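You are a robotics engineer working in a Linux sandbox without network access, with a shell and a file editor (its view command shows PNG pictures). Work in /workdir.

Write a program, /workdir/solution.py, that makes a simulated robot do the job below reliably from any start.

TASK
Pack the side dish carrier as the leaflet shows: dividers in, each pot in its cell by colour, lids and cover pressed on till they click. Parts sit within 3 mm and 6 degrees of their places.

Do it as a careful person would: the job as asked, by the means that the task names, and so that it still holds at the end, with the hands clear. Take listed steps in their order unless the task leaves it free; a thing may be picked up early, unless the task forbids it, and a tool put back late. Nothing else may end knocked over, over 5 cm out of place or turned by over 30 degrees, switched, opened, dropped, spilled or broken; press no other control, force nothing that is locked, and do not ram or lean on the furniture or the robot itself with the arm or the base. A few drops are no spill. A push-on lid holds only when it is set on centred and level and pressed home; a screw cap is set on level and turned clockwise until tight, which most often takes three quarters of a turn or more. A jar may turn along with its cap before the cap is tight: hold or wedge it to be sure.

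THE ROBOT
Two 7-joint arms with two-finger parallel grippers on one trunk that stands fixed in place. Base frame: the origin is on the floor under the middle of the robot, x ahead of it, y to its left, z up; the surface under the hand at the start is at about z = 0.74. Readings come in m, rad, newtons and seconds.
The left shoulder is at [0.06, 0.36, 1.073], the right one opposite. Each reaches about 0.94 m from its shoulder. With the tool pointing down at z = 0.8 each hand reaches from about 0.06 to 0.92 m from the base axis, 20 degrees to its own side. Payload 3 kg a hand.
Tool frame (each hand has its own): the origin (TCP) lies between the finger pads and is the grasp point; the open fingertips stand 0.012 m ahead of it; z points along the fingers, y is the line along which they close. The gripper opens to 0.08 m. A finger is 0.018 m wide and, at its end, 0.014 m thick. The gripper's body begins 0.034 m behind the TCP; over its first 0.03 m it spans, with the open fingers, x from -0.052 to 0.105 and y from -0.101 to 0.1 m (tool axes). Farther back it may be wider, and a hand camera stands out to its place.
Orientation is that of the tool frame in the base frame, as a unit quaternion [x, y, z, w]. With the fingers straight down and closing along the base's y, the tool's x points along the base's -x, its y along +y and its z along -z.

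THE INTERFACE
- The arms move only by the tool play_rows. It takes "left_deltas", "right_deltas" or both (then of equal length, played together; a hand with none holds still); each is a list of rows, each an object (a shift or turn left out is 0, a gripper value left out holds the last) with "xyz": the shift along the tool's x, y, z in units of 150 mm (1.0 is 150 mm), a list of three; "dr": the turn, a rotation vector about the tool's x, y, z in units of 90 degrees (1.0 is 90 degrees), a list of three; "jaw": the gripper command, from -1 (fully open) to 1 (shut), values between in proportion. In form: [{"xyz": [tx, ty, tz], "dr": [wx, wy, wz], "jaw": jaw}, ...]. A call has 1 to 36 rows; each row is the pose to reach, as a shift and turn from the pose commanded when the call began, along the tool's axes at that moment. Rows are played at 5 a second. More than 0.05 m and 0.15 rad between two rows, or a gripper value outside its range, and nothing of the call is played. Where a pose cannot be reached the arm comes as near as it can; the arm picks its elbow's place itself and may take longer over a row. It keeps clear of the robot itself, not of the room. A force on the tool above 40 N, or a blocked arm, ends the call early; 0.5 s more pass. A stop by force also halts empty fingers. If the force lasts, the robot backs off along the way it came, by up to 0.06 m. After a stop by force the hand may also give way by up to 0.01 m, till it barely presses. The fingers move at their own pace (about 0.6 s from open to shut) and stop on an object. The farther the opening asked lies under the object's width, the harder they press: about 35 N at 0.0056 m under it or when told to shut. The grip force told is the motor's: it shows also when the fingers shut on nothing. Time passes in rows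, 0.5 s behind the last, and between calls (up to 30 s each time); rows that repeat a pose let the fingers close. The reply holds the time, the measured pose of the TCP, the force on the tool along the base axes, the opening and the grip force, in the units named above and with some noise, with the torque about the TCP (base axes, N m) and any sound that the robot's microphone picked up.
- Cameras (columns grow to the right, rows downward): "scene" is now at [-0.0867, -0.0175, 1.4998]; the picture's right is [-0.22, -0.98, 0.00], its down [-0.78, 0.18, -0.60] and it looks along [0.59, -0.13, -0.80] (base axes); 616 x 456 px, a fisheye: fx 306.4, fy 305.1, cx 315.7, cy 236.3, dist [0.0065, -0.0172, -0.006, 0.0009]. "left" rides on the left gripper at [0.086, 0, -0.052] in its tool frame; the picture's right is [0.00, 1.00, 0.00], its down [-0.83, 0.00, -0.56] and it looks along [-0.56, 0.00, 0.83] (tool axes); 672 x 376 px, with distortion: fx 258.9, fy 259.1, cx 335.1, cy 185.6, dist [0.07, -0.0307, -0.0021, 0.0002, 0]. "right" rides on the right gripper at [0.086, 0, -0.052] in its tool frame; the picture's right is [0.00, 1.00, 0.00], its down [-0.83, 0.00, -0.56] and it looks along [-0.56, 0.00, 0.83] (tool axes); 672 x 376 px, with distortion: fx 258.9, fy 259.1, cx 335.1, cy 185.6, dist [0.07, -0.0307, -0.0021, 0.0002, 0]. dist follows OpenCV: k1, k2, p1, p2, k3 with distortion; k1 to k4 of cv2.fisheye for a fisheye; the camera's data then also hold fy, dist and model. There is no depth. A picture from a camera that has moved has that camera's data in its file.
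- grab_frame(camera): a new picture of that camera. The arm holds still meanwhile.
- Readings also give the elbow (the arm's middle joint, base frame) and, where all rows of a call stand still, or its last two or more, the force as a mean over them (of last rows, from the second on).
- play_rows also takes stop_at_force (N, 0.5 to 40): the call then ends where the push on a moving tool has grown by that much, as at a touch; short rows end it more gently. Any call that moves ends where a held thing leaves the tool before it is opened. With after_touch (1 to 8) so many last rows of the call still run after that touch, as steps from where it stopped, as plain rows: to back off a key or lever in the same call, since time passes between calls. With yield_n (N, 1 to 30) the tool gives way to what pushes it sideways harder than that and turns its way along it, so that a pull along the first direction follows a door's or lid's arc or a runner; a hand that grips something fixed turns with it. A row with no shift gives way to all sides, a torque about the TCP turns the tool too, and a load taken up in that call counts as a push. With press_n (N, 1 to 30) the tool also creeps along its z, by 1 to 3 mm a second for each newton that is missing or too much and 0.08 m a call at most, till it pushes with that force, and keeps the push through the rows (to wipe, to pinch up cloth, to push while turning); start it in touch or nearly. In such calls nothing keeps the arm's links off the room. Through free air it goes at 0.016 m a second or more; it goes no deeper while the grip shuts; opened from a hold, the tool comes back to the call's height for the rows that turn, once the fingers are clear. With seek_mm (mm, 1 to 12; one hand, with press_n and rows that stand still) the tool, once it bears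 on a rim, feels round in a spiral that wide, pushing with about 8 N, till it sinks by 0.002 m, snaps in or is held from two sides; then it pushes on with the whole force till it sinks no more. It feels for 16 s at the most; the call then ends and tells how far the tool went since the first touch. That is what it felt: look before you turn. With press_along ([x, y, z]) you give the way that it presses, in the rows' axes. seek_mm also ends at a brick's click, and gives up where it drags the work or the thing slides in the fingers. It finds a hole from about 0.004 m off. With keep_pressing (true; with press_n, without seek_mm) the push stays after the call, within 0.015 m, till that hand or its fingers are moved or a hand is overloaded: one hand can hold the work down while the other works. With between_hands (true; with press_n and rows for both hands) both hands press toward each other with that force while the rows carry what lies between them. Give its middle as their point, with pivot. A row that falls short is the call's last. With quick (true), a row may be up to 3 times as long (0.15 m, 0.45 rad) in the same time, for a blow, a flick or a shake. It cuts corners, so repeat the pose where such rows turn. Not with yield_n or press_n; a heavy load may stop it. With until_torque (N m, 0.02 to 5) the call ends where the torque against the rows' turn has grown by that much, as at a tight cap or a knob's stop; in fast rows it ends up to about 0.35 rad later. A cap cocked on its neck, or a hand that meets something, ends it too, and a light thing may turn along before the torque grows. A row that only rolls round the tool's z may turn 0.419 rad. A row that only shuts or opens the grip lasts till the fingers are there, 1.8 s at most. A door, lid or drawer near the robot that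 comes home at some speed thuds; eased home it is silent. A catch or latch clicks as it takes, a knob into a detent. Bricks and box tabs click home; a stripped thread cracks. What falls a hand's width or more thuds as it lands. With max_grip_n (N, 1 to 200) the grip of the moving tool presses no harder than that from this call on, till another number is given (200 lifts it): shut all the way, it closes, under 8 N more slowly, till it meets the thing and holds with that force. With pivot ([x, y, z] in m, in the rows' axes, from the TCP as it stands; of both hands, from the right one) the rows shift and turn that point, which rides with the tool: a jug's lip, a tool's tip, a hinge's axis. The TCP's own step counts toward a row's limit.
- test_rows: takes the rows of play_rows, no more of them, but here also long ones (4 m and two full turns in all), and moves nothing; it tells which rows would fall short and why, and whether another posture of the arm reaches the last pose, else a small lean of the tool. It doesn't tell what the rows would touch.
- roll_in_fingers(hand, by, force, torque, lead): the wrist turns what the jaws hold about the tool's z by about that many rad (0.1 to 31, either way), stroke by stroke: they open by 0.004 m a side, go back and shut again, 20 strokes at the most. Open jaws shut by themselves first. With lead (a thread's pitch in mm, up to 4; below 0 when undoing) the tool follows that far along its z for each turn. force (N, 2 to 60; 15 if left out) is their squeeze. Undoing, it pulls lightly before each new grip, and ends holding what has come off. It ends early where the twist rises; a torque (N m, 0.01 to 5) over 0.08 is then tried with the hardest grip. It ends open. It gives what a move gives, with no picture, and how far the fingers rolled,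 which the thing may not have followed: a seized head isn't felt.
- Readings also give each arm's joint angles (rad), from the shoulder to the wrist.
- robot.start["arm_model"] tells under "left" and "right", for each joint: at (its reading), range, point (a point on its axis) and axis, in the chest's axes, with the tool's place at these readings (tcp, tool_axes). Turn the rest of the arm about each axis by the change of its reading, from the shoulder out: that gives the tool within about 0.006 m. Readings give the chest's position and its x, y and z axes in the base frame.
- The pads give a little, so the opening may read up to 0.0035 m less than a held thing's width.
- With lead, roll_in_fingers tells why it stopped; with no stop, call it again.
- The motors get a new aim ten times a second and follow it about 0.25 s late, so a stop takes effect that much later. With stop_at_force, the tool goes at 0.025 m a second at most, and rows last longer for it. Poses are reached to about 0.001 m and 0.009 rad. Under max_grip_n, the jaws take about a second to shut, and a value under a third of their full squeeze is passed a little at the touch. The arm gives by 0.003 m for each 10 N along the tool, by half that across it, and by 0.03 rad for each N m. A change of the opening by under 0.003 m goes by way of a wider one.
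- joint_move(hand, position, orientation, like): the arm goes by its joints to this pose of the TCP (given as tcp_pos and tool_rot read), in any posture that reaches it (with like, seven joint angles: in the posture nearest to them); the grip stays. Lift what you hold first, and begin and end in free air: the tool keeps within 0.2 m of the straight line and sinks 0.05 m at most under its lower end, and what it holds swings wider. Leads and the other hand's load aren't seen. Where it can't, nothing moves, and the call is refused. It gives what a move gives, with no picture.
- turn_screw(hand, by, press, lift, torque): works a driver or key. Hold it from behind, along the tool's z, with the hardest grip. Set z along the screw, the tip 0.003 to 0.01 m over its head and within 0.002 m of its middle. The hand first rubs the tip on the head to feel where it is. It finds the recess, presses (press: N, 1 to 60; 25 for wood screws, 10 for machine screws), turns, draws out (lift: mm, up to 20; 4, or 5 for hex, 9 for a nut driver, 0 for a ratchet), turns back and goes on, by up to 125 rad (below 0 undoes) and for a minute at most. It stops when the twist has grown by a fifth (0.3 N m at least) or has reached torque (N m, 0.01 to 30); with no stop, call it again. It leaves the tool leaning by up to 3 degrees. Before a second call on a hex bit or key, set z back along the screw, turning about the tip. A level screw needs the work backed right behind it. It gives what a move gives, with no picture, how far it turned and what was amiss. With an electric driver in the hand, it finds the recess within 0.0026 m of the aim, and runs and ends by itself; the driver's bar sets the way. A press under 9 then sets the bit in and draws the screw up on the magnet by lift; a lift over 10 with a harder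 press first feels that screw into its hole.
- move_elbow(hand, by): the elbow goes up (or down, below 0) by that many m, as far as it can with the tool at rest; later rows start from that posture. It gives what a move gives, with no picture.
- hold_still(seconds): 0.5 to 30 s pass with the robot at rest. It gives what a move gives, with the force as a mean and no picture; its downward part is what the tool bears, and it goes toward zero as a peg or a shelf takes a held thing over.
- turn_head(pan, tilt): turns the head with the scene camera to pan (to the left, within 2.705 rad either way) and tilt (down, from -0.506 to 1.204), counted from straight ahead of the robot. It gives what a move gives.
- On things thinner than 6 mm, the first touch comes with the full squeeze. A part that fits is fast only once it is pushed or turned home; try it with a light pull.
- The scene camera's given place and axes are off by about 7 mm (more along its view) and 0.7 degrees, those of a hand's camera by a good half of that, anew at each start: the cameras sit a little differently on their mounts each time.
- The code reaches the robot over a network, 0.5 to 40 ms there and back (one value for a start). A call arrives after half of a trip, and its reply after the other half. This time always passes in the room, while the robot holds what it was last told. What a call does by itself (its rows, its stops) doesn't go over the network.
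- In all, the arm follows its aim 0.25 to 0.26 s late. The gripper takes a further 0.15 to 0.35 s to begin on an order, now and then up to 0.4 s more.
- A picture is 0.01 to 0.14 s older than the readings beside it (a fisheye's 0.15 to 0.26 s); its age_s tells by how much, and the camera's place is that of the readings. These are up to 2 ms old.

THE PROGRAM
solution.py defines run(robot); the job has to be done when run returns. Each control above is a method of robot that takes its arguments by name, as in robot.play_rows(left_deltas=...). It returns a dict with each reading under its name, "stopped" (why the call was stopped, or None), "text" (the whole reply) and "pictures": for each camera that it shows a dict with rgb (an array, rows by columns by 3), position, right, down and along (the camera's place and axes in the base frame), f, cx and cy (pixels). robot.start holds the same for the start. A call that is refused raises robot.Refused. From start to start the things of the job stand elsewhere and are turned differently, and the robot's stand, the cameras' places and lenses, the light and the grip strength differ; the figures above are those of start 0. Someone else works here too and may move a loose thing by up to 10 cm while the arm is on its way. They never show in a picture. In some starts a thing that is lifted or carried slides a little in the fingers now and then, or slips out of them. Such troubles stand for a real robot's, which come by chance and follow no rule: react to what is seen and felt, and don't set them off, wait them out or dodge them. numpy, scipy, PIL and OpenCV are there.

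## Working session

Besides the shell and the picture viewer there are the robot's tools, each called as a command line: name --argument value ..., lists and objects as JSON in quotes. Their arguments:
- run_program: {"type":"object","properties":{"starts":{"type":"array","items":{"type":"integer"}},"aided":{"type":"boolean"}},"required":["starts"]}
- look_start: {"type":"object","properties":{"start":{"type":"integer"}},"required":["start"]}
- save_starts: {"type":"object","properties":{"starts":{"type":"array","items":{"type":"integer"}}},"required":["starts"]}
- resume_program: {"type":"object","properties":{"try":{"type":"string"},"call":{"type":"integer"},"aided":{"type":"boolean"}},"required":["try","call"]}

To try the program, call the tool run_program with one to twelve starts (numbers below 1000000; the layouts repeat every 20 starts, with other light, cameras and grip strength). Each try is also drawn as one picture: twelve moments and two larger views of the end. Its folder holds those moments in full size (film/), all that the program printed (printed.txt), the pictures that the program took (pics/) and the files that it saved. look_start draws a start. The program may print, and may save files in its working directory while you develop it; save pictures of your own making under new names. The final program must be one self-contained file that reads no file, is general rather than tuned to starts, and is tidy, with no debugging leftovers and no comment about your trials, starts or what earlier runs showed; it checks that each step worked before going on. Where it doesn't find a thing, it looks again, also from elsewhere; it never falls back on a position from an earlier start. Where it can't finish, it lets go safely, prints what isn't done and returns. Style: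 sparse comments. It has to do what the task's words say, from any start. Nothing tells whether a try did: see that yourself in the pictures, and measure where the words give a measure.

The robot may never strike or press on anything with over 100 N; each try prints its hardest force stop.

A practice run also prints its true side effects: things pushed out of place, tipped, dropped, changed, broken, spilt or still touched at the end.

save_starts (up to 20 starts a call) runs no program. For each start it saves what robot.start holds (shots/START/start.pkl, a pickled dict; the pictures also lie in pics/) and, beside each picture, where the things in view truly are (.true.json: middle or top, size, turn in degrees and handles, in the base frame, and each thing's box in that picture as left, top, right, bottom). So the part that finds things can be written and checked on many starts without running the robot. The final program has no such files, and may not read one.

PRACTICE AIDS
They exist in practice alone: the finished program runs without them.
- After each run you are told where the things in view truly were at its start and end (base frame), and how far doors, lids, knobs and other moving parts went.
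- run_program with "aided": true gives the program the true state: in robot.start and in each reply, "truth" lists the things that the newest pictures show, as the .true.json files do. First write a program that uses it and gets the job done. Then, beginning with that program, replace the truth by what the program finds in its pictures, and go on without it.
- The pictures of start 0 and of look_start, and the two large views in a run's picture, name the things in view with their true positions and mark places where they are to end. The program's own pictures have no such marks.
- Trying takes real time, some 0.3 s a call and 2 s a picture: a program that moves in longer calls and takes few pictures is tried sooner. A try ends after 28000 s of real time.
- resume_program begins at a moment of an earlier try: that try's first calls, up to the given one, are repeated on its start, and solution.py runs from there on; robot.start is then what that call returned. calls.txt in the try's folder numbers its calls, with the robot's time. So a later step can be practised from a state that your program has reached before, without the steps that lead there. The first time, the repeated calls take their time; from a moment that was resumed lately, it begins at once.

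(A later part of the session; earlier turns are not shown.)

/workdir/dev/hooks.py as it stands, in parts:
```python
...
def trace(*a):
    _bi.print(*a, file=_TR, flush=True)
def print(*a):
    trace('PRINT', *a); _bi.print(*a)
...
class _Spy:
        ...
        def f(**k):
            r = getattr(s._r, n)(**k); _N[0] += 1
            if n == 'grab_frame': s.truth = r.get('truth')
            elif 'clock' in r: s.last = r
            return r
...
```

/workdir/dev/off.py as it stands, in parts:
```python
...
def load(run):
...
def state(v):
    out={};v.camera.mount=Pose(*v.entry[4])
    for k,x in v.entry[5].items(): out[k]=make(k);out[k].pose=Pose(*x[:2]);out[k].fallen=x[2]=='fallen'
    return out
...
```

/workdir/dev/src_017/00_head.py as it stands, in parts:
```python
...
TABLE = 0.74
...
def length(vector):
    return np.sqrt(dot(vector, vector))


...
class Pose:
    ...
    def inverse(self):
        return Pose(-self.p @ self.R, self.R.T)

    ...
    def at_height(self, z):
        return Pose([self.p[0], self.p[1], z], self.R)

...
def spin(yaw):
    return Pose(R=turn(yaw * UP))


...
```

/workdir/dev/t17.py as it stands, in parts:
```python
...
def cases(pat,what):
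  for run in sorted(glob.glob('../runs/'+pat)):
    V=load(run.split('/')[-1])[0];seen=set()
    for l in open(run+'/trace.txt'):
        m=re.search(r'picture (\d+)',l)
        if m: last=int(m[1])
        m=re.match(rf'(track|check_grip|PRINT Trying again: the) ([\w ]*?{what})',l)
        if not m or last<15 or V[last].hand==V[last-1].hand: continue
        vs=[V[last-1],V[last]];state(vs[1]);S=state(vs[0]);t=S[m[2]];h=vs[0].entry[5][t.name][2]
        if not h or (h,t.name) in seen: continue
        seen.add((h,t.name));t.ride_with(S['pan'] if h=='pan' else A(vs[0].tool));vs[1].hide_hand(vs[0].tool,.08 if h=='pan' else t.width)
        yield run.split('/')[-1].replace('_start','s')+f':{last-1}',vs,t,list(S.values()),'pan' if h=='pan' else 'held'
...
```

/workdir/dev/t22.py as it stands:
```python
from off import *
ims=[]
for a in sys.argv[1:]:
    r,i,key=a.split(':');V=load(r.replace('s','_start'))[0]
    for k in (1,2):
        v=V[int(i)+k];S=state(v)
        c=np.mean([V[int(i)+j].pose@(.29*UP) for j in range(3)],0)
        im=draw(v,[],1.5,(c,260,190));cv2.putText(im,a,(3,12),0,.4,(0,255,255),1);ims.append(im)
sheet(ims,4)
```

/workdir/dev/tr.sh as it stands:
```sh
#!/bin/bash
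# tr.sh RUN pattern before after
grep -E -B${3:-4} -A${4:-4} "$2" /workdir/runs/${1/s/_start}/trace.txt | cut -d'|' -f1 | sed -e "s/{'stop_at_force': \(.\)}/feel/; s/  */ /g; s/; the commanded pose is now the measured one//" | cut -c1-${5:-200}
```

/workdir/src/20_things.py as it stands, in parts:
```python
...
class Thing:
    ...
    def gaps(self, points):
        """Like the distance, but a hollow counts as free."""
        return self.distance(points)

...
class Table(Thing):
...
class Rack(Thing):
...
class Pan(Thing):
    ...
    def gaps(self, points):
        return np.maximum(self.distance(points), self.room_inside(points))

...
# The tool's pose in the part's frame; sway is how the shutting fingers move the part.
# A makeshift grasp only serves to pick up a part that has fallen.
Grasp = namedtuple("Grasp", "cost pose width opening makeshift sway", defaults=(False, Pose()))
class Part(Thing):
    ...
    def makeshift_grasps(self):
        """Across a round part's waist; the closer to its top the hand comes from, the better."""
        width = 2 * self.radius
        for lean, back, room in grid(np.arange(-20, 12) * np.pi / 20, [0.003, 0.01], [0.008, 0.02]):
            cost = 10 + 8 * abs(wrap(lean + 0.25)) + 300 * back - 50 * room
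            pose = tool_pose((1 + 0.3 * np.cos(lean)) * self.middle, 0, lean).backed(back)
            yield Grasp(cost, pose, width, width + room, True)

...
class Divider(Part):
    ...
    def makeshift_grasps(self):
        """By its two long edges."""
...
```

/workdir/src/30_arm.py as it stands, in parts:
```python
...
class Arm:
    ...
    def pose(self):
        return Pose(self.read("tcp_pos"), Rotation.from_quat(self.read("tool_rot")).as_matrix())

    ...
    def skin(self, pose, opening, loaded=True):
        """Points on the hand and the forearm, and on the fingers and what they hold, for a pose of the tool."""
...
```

run_program --starts '[2,3,5,8,10,13]' --aided true

```text
start 2: the program ran to its end; ended at 372 s after 202 calls; force stops 0; side effects: none; picture: runs/019_start2/film.png
truly, at the start (base frame, m): carrier pan middle [0.554, 0.046, 0.753], turned -95.0 degrees; long divider middle [0.754, 0.036, 0.762], turned -69.0 degrees; short divider middle [0.698, 0.015, 0.762], turned -69.0 degrees; short divider middle [0.726, 0.025, 0.762], turned -69.0 degrees; kimchi pot middle [0.412, 0.336, 0.763], turned 58.0 degrees; spinach pot middle [0.751, 0.191, 0.763], turned -177.0 degrees; pickled radish pot middle [0.557, 0.328, 0.763], turned 65.0 degrees; black bean pot middle [0.434, 0.218, 0.763], turned -48.0 degrees; bean sprout pot middle [0.674, 0.346, 0.763], turned -69.0 degrees; seaweed pot middle [0.549, 0.236, 0.763], turned 0.0 degrees; pot lid middle [0.413, 0.129, 0.751], turned 91.0 degrees; pot lid middle [0.415, 0.023, 0.751], turned 20.0 degrees; pot lid middle [0.412, -0.064, 0.751], turned 93.0 degrees; pot lid middle [0.425, -0.158, 0.751], turned 15.0 degrees; pot lid middle [0.535, -0.168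, 0.751], turned 117.0 degrees; pot lid middle [0.679, -0.168, 0.751], turned 170.0 degrees
truly, at the end (base frame, m): carrier pan middle [0.554, 0.046, 0.753], turned -95.0 degrees; long divider middle [0.554, 0.045, 0.761], turned -94.0 degrees; short divider middle [0.557, 0.079, 0.761], turned -4.0 degrees; short divider middle [0.552, 0.011, 0.761], turned -5.0 degrees; kimchi pot middle [0.412, 0.336, 0.763], turned 58.0 degrees; spinach pot middle [0.751, 0.191, 0.763], turned -177.0 degrees; pickled radish pot middle [0.557, 0.328, 0.763], turned 65.0 degrees; black bean pot middle [0.434, 0.218, 0.763], turned -48.0 degrees; bean sprout pot middle [0.674, 0.346, 0.763], turned -69.0 degrees; seaweed pot middle [0.549, 0.236, 0.763], turned 0.0 degrees; pot lid middle [0.413, 0.129, 0.751], turned 91.0 degrees; pot lid middle [0.415, 0.023, 0.751], turned 20.0 degrees; pot lid middle [0.412, -0.064, 0.751], turned 93.0 degrees; pot lid middle [0.425, -0.158, 0.751], turned 15.0 degrees; pot lid middle [0.535, -0.168, 0.751], turned 117.0 degrees; pot lid middle [0.679, -0.168, 0.751], turned 170.0 degrees
Trying again: the long divider has left the fingers.
Trying again: the left short divider has left the fingers.
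Trying again: the hand met something on its way down to the left short divider.
Trying again: the fingers shut to 0 mm on the left short divider.
The right short divider has moved.
Trying again: the right short divider has left the fingers.
The carrier is packed.

start 3: the program ran to its end; ended at 325 s after 178 calls; force stops 0; side effects: none; picture: runs/019_start3/film.png
truly, at the start (base frame, m): carrier pan middle [0.451, -0.023, 0.753], turned -83.0 degrees; long divider middle [0.648, -0.082, 0.762], turned -98.0 degrees; short divider middle [0.589, -0.074, 0.762], turned -98.0 degrees; short divider middle [0.618, -0.078, 0.762], turned -98.0 degrees; kimchi pot middle [0.332, 0.334, 0.763], turned 111.0 degrees; spinach pot middle [0.627, 0.169, 0.763], turned 20.0 degrees; pickled radish pot middle [0.434, 0.326, 0.763], turned 20.0 degrees; black bean pot middle [0.384, 0.196, 0.763], turned 22.0 degrees; bean sprout pot middle [0.626, 0.315, 0.763], turned -25.0 degrees; seaweed pot middle [0.508, 0.223, 0.763], turned -1.0 degrees; pot lid middle [0.311, 0.061, 0.751], turned 93.0 degrees; pot lid middle [0.298, -0.021, 0.751], turned 102.0 degrees; pot lid middle [0.3, -0.154, 0.751], turned 102.0 degrees; pot lid middle [0.381, -0.195, 0.751], turned 92.0 degrees; pot lid middle [0.471, -0.204, 0.751], turned 88.0 degrees; pot lid middle [0.57, -0.192, 0.751], turned -170.0 degrees
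truly, at the end (base frame, m): carrier pan middle [0.452, -0.023, 0.753], turned -83.0 degrees; long divider middle [0.452, -0.023, 0.761], turned -83.0 degrees; short divider middle [0.448, 0.011, 0.761], turned 7.0 degrees; short divider middle [0.456, -0.056, 0.761], turned 7.0 degrees; kimchi pot middle [0.332, 0.334, 0.763], turned 111.0 degrees; spinach pot middle [0.627, 0.169, 0.763], turned 20.0 degrees; pickled radish pot middle [0.434, 0.326, 0.763], turned 20.0 degrees; black bean pot middle [0.384, 0.196, 0.763], turned 22.0 degrees; bean sprout pot middle [0.626, 0.315, 0.763], turned -25.0 degrees; seaweed pot middle [0.508, 0.223, 0.763], turned -1.0 degrees; pot lid middle [0.311, 0.061, 0.751], turned 93.0 degrees; pot lid middle [0.298, -0.021, 0.751], turned 102.0 degrees; pot lid middle [0.3, -0.154, 0.751], turned 102.0 degrees; pot lid middle [0.381, -0.195, 0.751], turned 92.0 degrees; pot lid middle [0.471, -0.204, 0.751], turned 88.0 degrees; pot lid middle [0.57, -0.192, 0.751], turned -170.0 degrees
Trying again: the long divider has left the fingers.
Trying again: the left short divider has left the fingers.
Trying again: the right short divider has left the fingers.
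The carrier is packed.

start 5: the program ran to its end; ended at 290 s after 152 calls; force stops 0; side effects: none; picture: runs/019_start5/film.png
truly, at the start (base frame, m): carrier pan middle [0.555, -0.07, 0.753], turned -90.0 degrees; long divider middle [0.72, -0.004, 0.762], turned -93.0 degrees; short divider middle [0.66, -0.001, 0.762], turned -93.0 degrees; short divider middle [0.69, -0.002, 0.762], turned -93.0 degrees; kimchi pot middle [0.463, 0.27, 0.763], turned -51.0 degrees; spinach pot middle [0.642, 0.117, 0.763], turned -137.0 degrees; pickled radish pot middle [0.553, 0.223, 0.763], turned -88.0 degrees; black bean pot middle [0.477, 0.162, 0.763], turned -75.0 degrees; bean sprout pot middle [0.65, 0.248, 0.763], turned -76.0 degrees; seaweed pot middle [0.561, 0.079, 0.763], turned 90.0 degrees; pot lid middle [0.42, 0.014, 0.751], turned 47.0 degrees; pot lid middle [0.394, -0.079, 0.751], turned -95.0 degrees; pot lid middle [0.428, -0.167, 0.751], turned -3.0 degrees; pot lid middle [0.44, -0.314, 0.751], turned 112.0 degrees; pot lid middle [0.565, -0.3, 0.751], turned 2.0 degrees; pot lid middle [0.667, -0.238, 0.751], turned -100.0 degrees
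truly, at the end (base frame, m): carrier pan middle [0.551, -0.074, 0.753], turned -90.0 degrees; long divider middle [0.551, -0.074, 0.761], turned -90.0 degrees; short divider middle [0.55, -0.04, 0.761], turned 0.0 degrees; short divider middle [0.551, -0.108, 0.761], turned 180.0 degrees; kimchi pot middle [0.463, 0.27, 0.763], turned -51.0 degrees; spinach pot middle [0.642, 0.117, 0.763], turned -137.0 degrees; pickled radish pot middle [0.553, 0.223, 0.763], turned -88.0 degrees; black bean pot middle [0.477, 0.162, 0.763], turned -75.0 degrees; bean sprout pot middle [0.65, 0.248, 0.763], turned -76.0 degrees; seaweed pot middle [0.561, 0.079, 0.763], turned 90.0 degrees; pot lid middle [0.42, 0.014, 0.751], turned 47.0 degrees; pot lid middle [0.394, -0.079, 0.751], turned -95.0 degrees; pot lid middle [0.428, -0.167, 0.751], turned -3.0 degrees; pot lid middle [0.44, -0.314, 0.751], turned 112.0 degrees; pot lid middle [0.565, -0.3, 0.751], turned 2.0 degrees; pot lid middle [0.667, -0.238, 0.751], turned -100.0 degrees
Trying again: the long divider has left the fingers.
Trying again: the left short divider has left the fingers.
Trying again: the right short divider has left the fingers.
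The carrier is packed.

start 8: the program ran to its end; ended at 513 s after 272 calls; force stops 0; side effects: none; picture: runs/019_start8/film.png
truly, at the start (base frame, m): carrier pan middle [0.505, -0.02, 0.753], turned -90.0 degrees; long divider middle [0.687, -0.03, 0.762], turned -89.0 degrees; short divider middle [0.627, -0.031, 0.762], turned -89.0 degrees; short divider middle [0.657, -0.031, 0.762], turned -89.0 degrees; kimchi pot middle [0.345, 0.214, 0.763], turned -169.0 degrees; spinach pot middle [0.658, 0.15, 0.763], turned 0.0 degrees; pickled radish pot middle [0.631, 0.231, 0.763], turned 119.0 degrees; black bean pot middle [0.421, 0.151, 0.763], turned -174.0 degrees; bean sprout pot middle [0.631, 0.362, 0.763], turned -20.0 degrees; seaweed pot middle [0.53, 0.211, 0.763], turned 146.0 degrees; pot lid middle [0.324, 0.088, 0.751], turned 67.0 degrees; pot lid middle [0.355, -0.009, 0.751], turned 113.0 degrees; pot lid middle [0.352, -0.147, 0.751], turned 81.0 degrees; pot lid middle [0.439, -0.196, 0.751], turned 83.0 degrees; pot lid middle [0.549, -0.196, 0.751], turned 93.0 degrees; pot lid middle [0.694, -0.198, 0.751], turned -82.0 degrees
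truly, at the end (base frame, m): carrier pan middle [0.505, -0.02, 0.753], turned -90.0 degrees; long divider middle [0.504, -0.02, 0.761], turned -90.0 degrees; short divider middle [0.504, 0.014, 0.761], turned -180.0 degrees; short divider middle [0.725, -0.03, 0.752], turned -99.0 degrees; kimchi pot middle [0.345, 0.214, 0.763], turned -169.0 degrees; spinach pot middle [0.658, 0.15, 0.763], turned 0.0 degrees; pickled radish pot middle [0.631, 0.231, 0.763], turned 119.0 degrees; black bean pot middle [0.421, 0.151, 0.763], turned -174.0 degrees; bean sprout pot middle [0.631, 0.362, 0.763], turned -20.0 degrees; seaweed pot middle [0.53, 0.211, 0.763], turned 146.0 degrees; pot lid middle [0.324, 0.088, 0.751], turned 67.0 degrees; pot lid middle [0.355, -0.009, 0.751], turned 113.0 degrees; pot lid middle [0.352, -0.147, 0.751], turned 81.0 degrees; pot lid middle [0.439, -0.196, 0.751], turned 83.0 degrees; pot lid middle [0.549, -0.196, 0.751], turned 93.0 degrees; pot lid middle [0.694, -0.198, 0.751], turned -82.0 degrees
Trying again: the long divider has left the fingers.
Trying again: the fingers shut to 0 mm on the long divider.
Trying again: the fingers shut to 0 mm on the long divider.
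Trying again: the long divider has left the fingers.
Trying again: the left short divider has left the fingers.
Trying again: the right short divider has left the fingers.
Trying again: the right arm did not arrive (out of reach).
Trying again: the right arm did not arrive (out of reach).
Trying again: the right arm did not arrive (out of reach).
Trying again: the right arm did not arrive (out of reach).
SKIP right short divider no hand can get at the right short divider
The carrier is packed.

start 10: the program ran to its end; ended at 650 s after 312 calls; force stops 0; side effects: none; picture: runs/019_start10/film.png
truly, at the start (base frame, m): carrier pan middle [0.611, -0.132, 0.753], turned -86.0 degrees; long divider middle [0.788, -0.126, 0.762], turned -87.0 degrees; short divider middle [0.728, -0.129, 0.762], turned -87.0 degrees; short divider middle [0.758, -0.127, 0.762], turned -87.0 degrees; kimchi pot middle [0.455, 0.122, 0.763], turned -87.0 degrees; spinach pot middle [0.754, 0.086, 0.763], turned -95.0 degrees; pickled radish pot middle [0.573, 0.214, 0.763], turned -96.0 degrees; black bean pot middle [0.54, 0.069, 0.763], turned -60.0 degrees; bean sprout pot middle [0.745, 0.273, 0.763], turned -87.0 degrees; seaweed pot middle [0.66, 0.068, 0.763], turned -172.0 degrees; pot lid middle [0.459, -0.026, 0.751], turned 78.0 degrees; pot lid middle [0.445, -0.106, 0.751], turned 89.0 degrees; pot lid middle [0.451, -0.251, 0.751], turned 107.0 degrees; pot lid middle [0.534, -0.303, 0.751], turned 87.0 degrees; pot lid middle [0.623, -0.299, 0.751], turned 74.0 degrees; pot lid middle [0.709, -0.296, 0.751], turned 90.0 degrees
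truly, at the end (base frame, m): carrier pan middle [0.611, -0.132, 0.753], turned -86.0 degrees; long divider middle [0.611, -0.132, 0.761], turned -86.0 degrees; short divider middle [0.717, -0.144, 0.756], turned -105.0 degrees; short divider middle [0.704, -0.134, 0.77], turned -116.0 degrees; kimchi pot middle [0.455, 0.122, 0.763], turned -87.0 degrees; spinach pot middle [0.754, 0.086, 0.763], turned -95.0 degrees; pickled radish pot middle [0.573, 0.214, 0.763], turned -96.0 degrees; black bean pot middle [0.54, 0.069, 0.763], turned -60.0 degrees; bean sprout pot middle [0.745, 0.273, 0.763], turned -87.0 degrees; seaweed pot middle [0.66, 0.068, 0.763], turned -172.0 degrees; pot lid middle [0.459, -0.026, 0.751], turned 78.0 degrees; pot lid middle [0.445, -0.106, 0.751], turned 89.0 degrees; pot lid middle [0.451, -0.251, 0.751], turned 107.0 degrees; pot lid middle [0.534, -0.303, 0.751], turned 87.0 degrees; pot lid middle [0.623, -0.299, 0.751], turned 74.0 degrees; pot lid middle [0.709, -0.296, 0.751], turned 90.0 degrees
Trying again: the long divider has left the fingers.
Trying again: the left short divider has left the fingers.
Trying again: the hand met something on its way down to the left short divider.
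Trying again: the hand met something on its way down to the left short divider.
Trying again: the hand met something on its way down to the left short divider.
Trying again: the hand met something on its way down to the left short divider.
Trying again: the hand met something on its way down to the left short divider.
Trying again: the hand met something on its way down to the left short divider.
Trying again: the hand met something on its way down to the left short divider.
Trying again: the hand met something on its way down to the left short divider.
Trying again: the hand met something on its way down to the left short divider.
Trying again: the hand met something on its way down to the left short divider.
Trying again: the fingers shut to 0 mm on the left short divider.
Trying again: the fingers shut to 0 mm on the left short divider.
SKIP left short divider the left short divider would not go into its place
Trying again: the right short divider has left the fingers.
SKIP right short divider the right short divider would not go into its place
The carrier is packed.

start 13: the program ran to its end; ended at 421 s after 218 calls; force stops 0; side effects: none; picture: runs/019_start13/film.png
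truly, at the start (base frame, m): carrier pan middle [0.447, -0.059, 0.753], turned -81.0 degrees; long divider middle [0.634, -0.048, 0.762], turned -85.0 degrees; short divider middle [0.574, -0.053, 0.762], turned -85.0 degrees; short divider middle [0.604, -0.051, 0.762], turned -85.0 degrees; kimchi pot middle [0.338, 0.242, 0.763], turned 172.0 degrees; spinach pot middle [0.599, 0.125, 0.763], turned 108.0 degrees; pickled radish pot middle [0.436, 0.222, 0.763], turned -105.0 degrees; black bean pot middle [0.315, 0.143, 0.763], turned -78.0 degrees; bean sprout pot middle [0.606, 0.231, 0.763], turned -72.0 degrees; seaweed pot middle [0.445, 0.106, 0.763], turned 95.0 degrees; pot lid middle [0.283, 0.04, 0.751], turned -110.0 degrees; pot lid middle [0.289, -0.049, 0.751], turned 87.0 degrees; pot lid middle [0.294, -0.242, 0.751], turned -152.0 degrees; pot lid middle [0.387, -0.291, 0.751], turned 102.0 degrees; pot lid middle [0.473, -0.255, 0.751], turned 77.0 degrees; pot lid middle [0.593, -0.204, 0.751], turned 94.0 degrees
truly, at the end (base frame, m): carrier pan middle [0.448, -0.063, 0.753], turned -81.0 degrees; long divider middle [0.448, -0.064, 0.761], turned -80.0 degrees; short divider middle [0.442, -0.03, 0.761], turned -171.0 degrees; short divider middle [0.453, -0.097, 0.761], turned 10.0 degrees; kimchi pot middle [0.338, 0.242, 0.763], turned 172.0 degrees; spinach pot middle [0.599, 0.125, 0.763], turned 108.0 degrees; pickled radish pot middle [0.436, 0.222, 0.763], turned -105.0 degrees; black bean pot middle [0.315, 0.143, 0.763], turned -78.0 degrees; bean sprout pot middle [0.606, 0.231, 0.763], turned -72.0 degrees; seaweed pot middle [0.445, 0.106, 0.763], turned 95.0 degrees; pot lid middle [0.283, 0.04, 0.751], turned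 -110.0 degrees; pot lid middle [0.289, -0.049, 0.751], turned 87.0 degrees; pot lid middle [0.294, -0.242, 0.751], turned -152.0 degrees; pot lid middle [0.387, -0.291, 0.751], turned 102.0 degrees; pot lid middle [0.473, -0.255, 0.751], turned 77.0 degrees; pot lid middle [0.593, -0.204, 0.751], turned 94.0 degrees
Trying again: the long divider has left the fingers.
Trying again: the left short divider has left the fingers.
Trying again: the right short divider has left the fingers.
The right short divider sits 15 mm off in the fingers.
The carrier is packed.
```

```bash
cd /workdir/dev && for s in 8 10; do echo == $s; grep -E 'INJECT|FALLEN|PLAN|PRINT|no reach|press_n.: 12' ../runs/019_start$s/trace.txt | cut -d'|' -f1 | sed 's/ divider//g; s/  */ /g; s/PRINT Trying again/!/; s/ at \[[^]]*\]//; s/pics \[\([0-9]*\)[^]]*\]/@\1/; s/makeshift//; s/the hand met something.*/met/; s/ [0-9]*s$//; s/ short//; s/True @/@/' | uniq -w 10 | cut -c1-100 | head -42; done; python t22.py 019s8:15:x 019s10:$(grep -m1 'FALLEN left' ../runs/019_start10/trace.txt | sed 's/.*pics \[\([0-9]*\).*/\1/'):x 019s8:$(grep -m1 'FALLEN right' ../runs/019_start8/trace.txt | sed 's/.*pics \[\([0-9]*\).*/\1/'):x 019s2:$(grep -m1 'FALLEN left' ../runs/019_start2/trace.txt | sed 's/.*pics \[\([0-9]*\).*/\1/'):x
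```

```text
== 8
PLAN long left cost 4.9 [-55. 0. 36.] [0.16 0. 0. ] open 0.013  False yaw 3.14
INJECT long row 7 [0.581 0.0306 0.8435]
!: the long has left the fingers.
FALLEN long @15 s 1.00 err[-1.1 0.8 0.6] tilt 89/90
 #57 t114.5 l n8 [ 0.5992 -0.0297 0.7551] y-3.12 e[ 1. -1.1 -0.1] [ 0 -4 0] F[-1.3, 1.7, 12.1] w0.03
 #58 t119.8 l n24 [0.5962 0.0183 0.7553] y-3.13 e[-0.2 -2.3 0.2] [ 0 -4 -2] F[-0.9, -2.5, 11.5] w0.0
FALLEN long @24 s 1.00 err[-0.6 0.2 0.9] tilt 94/90
PLAN long left cost 14.0 [ 91.8 -15.3 17. ] [-0.31 -2.06 2.06] open 0.040  True yaw 0.00
!: the fingers shut to 0 mm on the long.
FALLEN long @30 s 0.97 err[-0.3 0.1 0.9] tilt 86/90
PLAN long left cost 14.0 [ 91.8 -15.3 17. ] [-0.31 -2.06 2.06] open 0.040  True yaw 3.14
!: the fingers shut to 0 mm on the long.
FALLEN long @36 s 0.97 err[-0.6 0.6 0.8] tilt 92/90
PLAN long left cost 13.0 [ 91.8 -15.3 17. ] [-0.31 -2.06 2.06] open 0.050  True yaw 3.14
!: the long has left the fingers.
FALLEN long @42 s 0.98 err[-0.4 -0.1 0.7] tilt 89/90
PLAN long left cost 13.0 [ 91.8 -15.3 17. ] [-0.31 -2.06 2.06] open 0.050  True yaw 0.00
PLAN left right cost 0.7 [18. 0. 32.] [0. 0. 0.] open 0.013  False yaw 0.00
INJECT left row 4 [ 0.6268 -0.0127 0.8321]
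!: the left has left the fingers.
FALLEN left @54 s 1.00 err[ 0.2 -0. 0.8] tilt 0/0
PLAN left right cost 0.7 [18. 0. 32.] [0. 0. 0.] open 0.013  False yaw 3.14
PLAN right right cost 0.7 [18. 0. 32.] [0. 0. 0.] open 0.013  False yaw 0.00
INJECT right row 2 [ 0.6606 -0.015 0.8305]
!: the right has left the fingers.
FALLEN right @65 s 1.00 err[-0.4 0.2 -0.1] tilt 132/128
!: the right arm did not arrive (out of reach).
FALLEN right @70 s 0.99 err[-0.5 0.2 -0. ] tilt 131/128
!: the right arm did not arrive (out of reach).
FALLEN right @76 s 0.99 err[-0.7 0.2 -0.2] tilt 132/128
!: the right arm did not arrive (out of reach).
FALLEN right @79 s 1.00 err[-0.3 0.5 -0.7] tilt 131/128
PRINT SKIP right no hand can get at the right short
PRINT The carrier is packed.
== 10
PLAN long right cost 1.8 [ 0. 0. 36.] [-0.08 0. 0. ] open 0.013  False yaw 0.00
INJECT long row 0 [ 0.7837 -0.1254 0.8038]
!: the long has left the fingers.
PLAN long right cost 1.8 [ 0. 0. 36.] [-0.08 0. 0. ] open 0.013  False yaw 0.00
PLAN left right cost 0.7 [18. 0. 32.] [0. 0. 0.] open 0.013  False yaw 0.00
INJECT left row 4 [ 0.7237 -0.1103 0.832 ]
!: the left has left the fingers.
FALLEN left @26 s 0.98 err[ 0.6 0.2 -0.4] tilt 58/62
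PLAN left left cost 12.2 [57.7 15.3 17. ] [0.31 2.06 2.06] open 0.050  True yaw 3.14
!: met
FALLEN left @32 s 0.99 err[-0.1 0.5 0.1] tilt 59/62
PLAN left left cost 12.2 [57.7 15.3 17. ] [0.31 2.06 2.06] open 0.050  True yaw 0.00
!: met
FALLEN left @38 s 0.96 err[0. 0.5 0.1] tilt 59/62
PLAN left left cost 12.2 [57.7 15.3 17. ] [0.31 2.06 2.06] open 0.050  True yaw 0.00
!: met
FALLEN left @44 s 0.93 err[-0. 0.3 0.3] tilt 59/62
PLAN left left cost 12.3 [67.2 15.3 17. ] [0.31 2.06 2.06] open 0.050  True yaw 3.14
!: met
FALLEN left @50 s 0.99 err[-0. 0.6 0.1] tilt 59/62
PLAN left left cost 12.2 [57.7 15.3 17. ] [0.31 2.06 2.06] open 0.050  True yaw 0.00
!: met
FALLEN left @56 s 1.00 err[-0. 0.6 0.4] tilt 58/62
PLAN left left cost 12.3 [67.2 15.3 17. ] [0.31 2.06 2.06] open 0.050  True yaw 3.14
!: met
FALLEN left @62 s 0.99 err[ 0.3 0.4 -0.1] tilt 59/62
PLAN left left cost 12.3 [67.2 15.3 17. ] [0.31 2.06 2.06] open 0.050  True yaw 3.14
!: met
FALLEN left @68 s 1.00 err[-0.3 0.6 0.7] tilt 58/62
PLAN left left cost 12.3 [67.2 15.3 17. ] [0.31 2.06 2.06] open 0.050  True yaw 0.00
!: met
FALLEN left @74 s 0.99 err[0. 0.6 0.5] tilt 59/62
PLAN left left cost 13.3 [67.2 15.3 17. ] [0.31 2.06 2.06] open 0.040  True yaw 0.00
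!: met
FALLEN left @80 s 0.99 err[0.1 0.6 0.1] tilt 59/62
PLAN left left cost 12.3 [67.2 15.3 17. ] [0.31 2.06 2.06] open 0.050  True yaw 0.00
!: met
FALLEN left @86 s 0.99 err[ 0.3 0.2 -0.3] tilt 62/62
PLAN left left cost 13.2 [57.7 15.3 17. ] [0.31 2.06 2.06] open 0.040  True yaw 0.00
!: the fingers shut to 0 mm on the left.
FALLEN left @92 s 0.99 err[-0.8 0.4 0.6] tilt 65/67
PLAN left left cost 12.3 [67.2 15.3 17. ] [0.31 2.06 2.06] open 0.050  True yaw 3.14
```

View /workdir/dev/m.png

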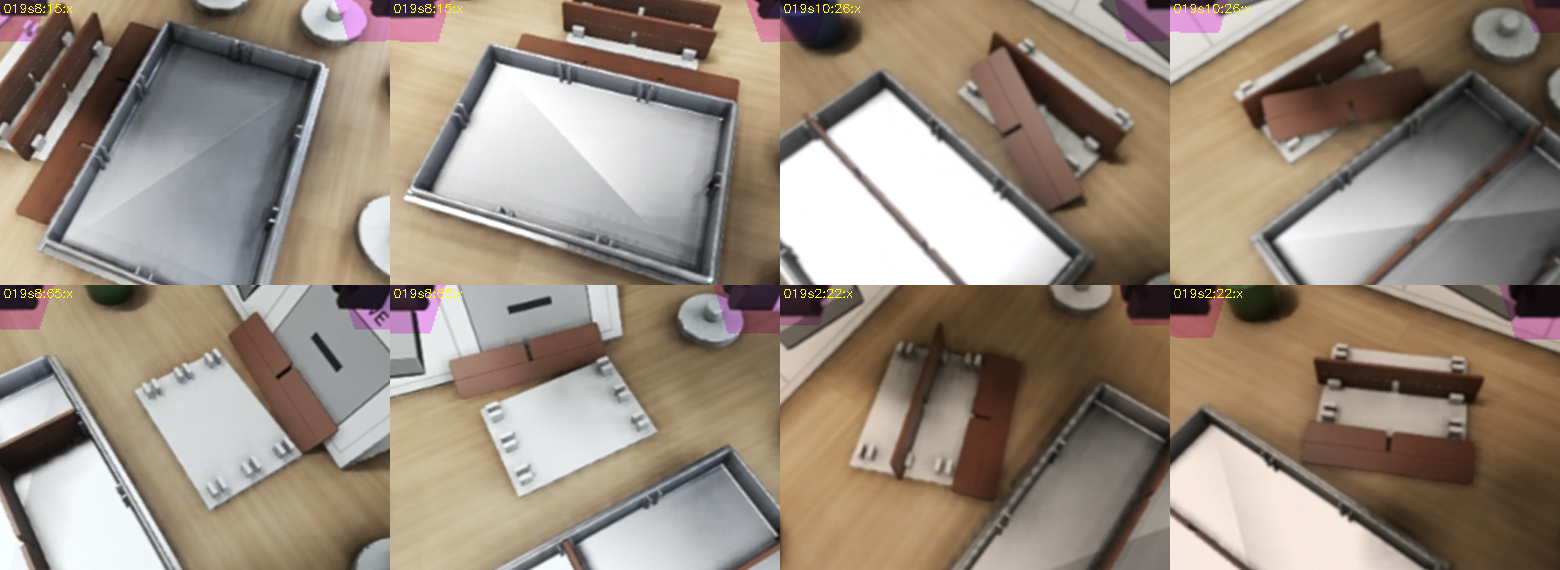

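```bash
cd /workdir/dev && ./tr.sh 019s10 'met something' 1 0 110 | grep '#' | head -5; ./tr.sh 019s2 'met something|shut to 0' 1 0 110 | grep '#'; grep -B4 -m2 -E 'met some|shut to 0' ../runs/019_start2/trace.txt | grep PLAN | cut -c1-120; ./tr.sh 019s8 'out of reach\)' 2 0 230 | head -3; cat > t25.py <<'E'
from off import *
import re
V=load('019_start10')[0];S=state(V[28]);t=S['left short divider'];S0=state(V[13]);D=[S0[k].pose for k in S0 if 'divider' in k]
R=Rack('rack');R.pose=Pose(np.mean([d.p for d in D],0),D[0].R).at_height(TABLE);S['rack']=R;S['table']=Table('t')
g=min(t.makeshift_grasps(),key=lambda g:length(g.pose.p*1000-[57.7,15.3,17])+abs(g.opening-.05))
tool=t.pose@spin(np.pi)@g.pose;print(tool.p*1000,tool.R[:,2])
a=Arm.__new__(Arm);a.shoulder=np.array([.06,.36,1.073]);a.held=None;h,f=a.skin(tool,.05)
for k,x in S.items():
    if min(x.gaps(h).min(),x.gaps(f).min())<.02: print(k,'hand %.1f'%(x.gaps(h).min()*1000),(tool.inverse()@h[x.gaps(h).argmin()])*1000,'tips %.1f'%(x.gaps(f).min()*1000),(tool.inverse()@f[x.gaps(f).argmin()])*1000)
E
python t25.py
```

```text
 #93 t183.3 l n14 [ 0.7279 -0.0748 0.787 ] y-1.95 e[-6.3 4.8 12.2] [ 5 4 -4] F[0.2, 0.1, 1.6] w0.0501 feel TOU
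 #109 t211.9 l n14 [ 0.7292 -0.0759 0.785 ] y-1.94 e[-4.4 3.5 9.3] [4 3 1] F[-0.9, -0.5, 0.0] w0.05 feel TOUCH
 #126 t250.3 l n14 [ 0.7286 -0.0765 0.7855] y-1.94 e[-5. 2.8 10.4] [5 6 1] F[-0.7, -0.1, 0.5] w0.0499 feel TOU
 #143 t286.0 l n14 [ 0.7321 -0.0676 0.7847] y-1.95 e[-3.9 3. 7.1] [ 4 6 -1] F[1.1, 0.0, 0.0] w0.05 feel TOUCH 
 #160 t323.1 l n14 [ 0.7285 -0.077 0.7858] y-1.94 e[-5.2 2.3 10.2] [-4 1 -2] F[-0.2, 0.3, 0.7] w0.0499 feel TO
 #92 t186.4 r n14 [ 0.6913 -0.072 0.7674] y1.95 e[-0. -0.8 16.9] [ 0 -3 -1] F[0.0, 1.0, 1.2] w0.0501 feel TOUC
 #110 t218.5 r n2 [ 0.7024 -0.0975 0.7551] y1.95 e[-0.2 0.1 0.2] [ 1 -2 1] F[0.2, 0.5, 2.2] w0.0 {'max_grip_n'
PLAN left short divider right cost 9.1 [34. 13. 17.] [-0.    2.22  2.22] open 0.050 makeshift True yaw 0.00 0s
 #230 picture 69 right
 #231 t424.7 r n12 [ 0.7206 -0.0696 0.9574] y1.41 e[-34.1 -16.2 -3.6] [ 97 26 -841] F[0.5, -0.5, 0.8] w0.0797 {'right hand out of reach, approached as far as the arm can': 'row 5 (row 5: joint 1 at its end (1 is at the shoulder); 
PRINT Trying again: the right arm did not arrive (out of reach).
[732.49 -78.28 778.19] [ 0.44 -0.32 -0.84]
pan hand 4.4 [ 20. -96. -41.] tips 7.4 [  0. -53. -25.]
long divider hand 6.7 [ -25. -103.  -65.] tips 73.0 [  0. -53. -25.]
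left short divider hand 48.3 [  0.   0. -36.] tips 8.0 [  9. -25.  12.]
right short divider hand 40.2 [ 25.    21.25 -36.  ] tips 3.7 [-9. 25. 12.]
rack hand 47.6 [  0.   -21.25 -36.  ] tips 4.5 [  3. -39.  12.]
table hand 19.5 [ 20. -96. -41.] tips 6.4 [  9. -39.  12.]
```

```bash
cd /workdir/dev && grep -E '^  #(18[0-9]|19[0-9]|2[0-6][0-9]) t[0-9.]* r n[12][0-9]' ../runs/019_start8/trace.txt | sed 's/ e\[.*|/ |/; s/  */ /g' | cut -c1-120 | awk 'NR%2==0'; python - <<'E'
import re,glob,numpy as np,pickle
S=pickle.load(open('/workdir/runs/019_start8/start.pkl','rb'));print(S['arm_model']['right']['range'])
for pat in ('016*','015*','019*'):
  for h in 'lr':
    J=np.array([eval(l.split('|')[-1]) for f in glob.glob(f'/workdir/runs/{pat}/trace.txt') for l in open(f) if re.match(r'  #\d+ t[\d.]+ '+h+' ',l)])
    print(pat,h,J.min(0),J.max(0))
E
```

```text
 #183 t346.2 r n13 [ 0.5641 -0.0735 0.9545] y1.07 | [2.515, -0.869, -1.763, 1.939, -0.935, 1.292, 0.051]
 #187 t356.1 r n11 [ 0.6135 -0.0452 0.9244] y0.82 | [2.8, -0.97, -1.955, 1.609, -0.899, 1.428, 0.209]
 #200 t376.1 r n12 [0.522 0.0145 0.777 ] y0.01 | [2.827, -1.107, -2.08, 1.927, -1.241, 0.969, 1.381]
 #223 t411.3 r n13 [ 0.6088 -0.0842 0.9537] y1.01 | [2.548, -1.033, -1.733, 1.784, -1.054, 1.424, 0.075]
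 #229 t423.0 r n13 [ 0.7029 -0.0792 0.9549] y0.95 | [2.751, -1.377, -1.56, 1.346, -1.386, 1.721, 0.012]
 #235 t430.4 r n10 [ 0.6243 -0.0588 0.9601] y1.01 | [2.744, -1.344, -1.538, 1.51, -1.321, 1.861, 0.119]
 #243 t444.1 r n13 [ 0.7035 -0.0626 0.9545] y1.07 | [2.857, -1.368, -1.585, 1.229, -1.391, 1.785, -0.127]
 #246 t453.1 r n16 [0.5934 0.0034 0.9543] y-0.69 | [2.768, -0.845, -1.958, 1.742, -0.75, 1.15, 1.717]
 #250 t460.2 r n16 [ 0.3672 -0.5489 1.0381] y0.70 | [0.829, -1.428, -1.077, 2.583, -1.07, 1.698, -0.358]
 #253 t468.2 r n18 [ 0.6416 -0.0636 0.963 ] y1.61 | [2.766, -1.005, -1.836, 1.578, -1.122, 1.557, -0.541]
 #259 t481.1 r n16 [ 0.3678 -0.554 1.0398] y0.70 | [0.827, -1.428, -1.077, 2.574, -1.075, 1.7, -0.368]
 #262 t488.7 r n15 [ 0.6095 -0.085 0.9556] y1.01 | [2.56, -0.962, -1.782, 1.791, -0.99, 1.372, 0.045]
[[-2.86234, 2.86234], [-1.72788, 1.72788], [-2.86234, 2.86234], [0.10472, 3.03687], [-2.86234, 2.86234], [-0.57596, 3.12414], [-3.64774, 2.07694]]
016* l [-2.337 -0.775 -0.883  1.082 -1.487 -0.031 -2.086] [1.663 1.361 2.225 2.827 1.037 1.648 1.913]
016* r [-0.194 -0.803 -1.129  0.778 -0.654 -0.045 -2.066] [1.318 1.342 0.538 2.878 1.002 1.604 1.899]
015* l [-2.566 -0.979 -0.942  1.164 -1.255 -0.103 -2.498] [1.281 1.34  2.489 2.864 1.773 1.602 2.077]
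015* r [-2.478 -0.881 -1.611  1.243 -2.517 -0.18  -2.241] [2.119 1.456 2.304 2.84  1.621 1.742 2.075]
019* l [-2.606 -1.525 -0.969  0.705 -1.367 -0.054 -3.651] [1.51  1.346 2.773 2.763 1.902 1.876 1.848]
019* r [-0.75  -1.457 -2.187  1.203 -1.651  0.119 -3.616] [2.861 1.037 0.548 2.838 1.384 1.861 1.848]
```

```bash
cd /workdir/dev && python - <<'E'
import re,glob,numpy as np
np.set_printoptions(precision=2,suppress=True)
for f in sorted(glob.glob('/workdir/runs/016*/trace.txt')):
  for h in 'lr':
    L=[l for l in open(f) if re.match(r'  #\d+ t[\d.]+ '+h+' ',l)];J=np.array([eval(l.split('|')[-1]) for l in L])
    if abs(J[:,2]).max()>1.2:
        k=np.where(abs(J[:,2])>1.2)[0];m=abs(J[:,2]).argmax()
        print(f[18:25],h,len(k),'of',len(L),k[0],k[-1],L[m].split(' e[')[0],J[m])
R=[eval(l.split('|')[-1]) for f in sorted(glob.glob('/workdir/runs/016*/trace.txt')) for l in open(f) if re.match(r'  #\d+ t[\d.]+ r n\d+ \[ 0.3[67]\d* +-0.5[45]',l)]
print(np.percentile(R,[0,50,100],axis=0))
R=[eval(l.split('|')[-1]) for f in sorted(glob.glob('/workdir/runs/016*/trace.txt')) for l in open(f) if re.match(r'  #\d+ t[\d.]+ l n\d+ \[0.3[67]\d* +0.5[45]',l)]
print(np.percentile(R,[0,50,100],axis=0))
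E
grep -E '^  #[0-9]+ t[0-9.]* r n' ../runs/019_start8/trace.txt | sed 's/ e\[.*|/ |/; s/  */ /g' | cut -c1-100 | grep -B9 -m1 '| \[2\.'
```

```text
start40 l 1 of 142 140 140   #290 t455.9 l n15 [0.335  0.0131 0.9474] y-0.70 [-0.08 -0.32  1.22  2.77  1.    0.1  -0.49]
start53 l 18 of 168 45 153   #96 t158.7 l n7 [0.3397 0.2433 0.963 ] y0.40 [-2.    0.64  2.23  2.76 -0.23  1.11  0.93]
[[-0.19 -0.8  -0.84  2.64 -0.62  1.01 -1.07]
 [-0.   -0.62 -0.53  2.67 -0.34  1.05 -0.96]
 [ 0.35 -0.58 -0.34  2.68 -0.22  1.18 -0.74]]
[[-2.34 -0.78 -0.79  2.58 -1.04  0.99 -1.37]
 [-0.03 -0.61 -0.5   2.67 -0.33  1.04 -0.98]
 [ 0.3   1.36  2.07  2.69  0.15  1.65 -0.39]]
 #8 t15.1 r n14 [ 0.5238 -0.0651 0.9176] y1.91 | [0.14, 0.257, 0.45, 2.189, -0.302, 0.766, -1.103]
 #10 t18.6 r n14 [ 0.6375 -0.0326 0.9291] y0.30 | [0.337, 0.59, 0.209, 1.581, -0.094, 1.129, 0.267]
 #12 t21.2 r n10 [ 0.4699 -0.2896 1.0259] y0.00 | [0.084, -0.199, 0.07, 2.375, 0.054, 1.213, 0.12]
 #14 t24.2 r n12 [ 0.4878 -0.1431 0.9881] y-1.30 | [0.077, -0.087, 0.419, 2.389, -0.084, 0.857, 1.84
 #16 t28.2 r n17 [ 0.3711 -0.5502 1.0405] y0.70 | [0.031, -0.625, -0.559, 2.665, -0.36, 1.058, -0.95
 #32 t68.2 r n11 [ 0.4233 -0.1799 0.9625] y1.10 | [0.801, -0.365, -0.401, 2.838, 0.173, 0.393, -0.84
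 #42 t83.4 r n11 [ 0.369 -0.5513 1.0399] y0.70 | [0.026, -0.63, -0.559, 2.67, -0.368, 1.054, -0.953]
 #138 t270.0 r n21 [ 0.4906 -0.1366 1.0349] y-2.96 | [1.623, -0.817, -1.326, 2.62, -0.361, 0.414, -2
 #139 t271.1 r n3 [ 0.499 -0.1078 1.0361] y-2.73 | [1.799, -0.929, -1.431, 2.505, -0.356, 0.534, -2.
 #140 t273.1 r n7 [ 0.4994 -0.0418 0.9693] y-2.73 | [2.136, -0.869, -1.693, 2.464, -0.386, 0.297, -2
```

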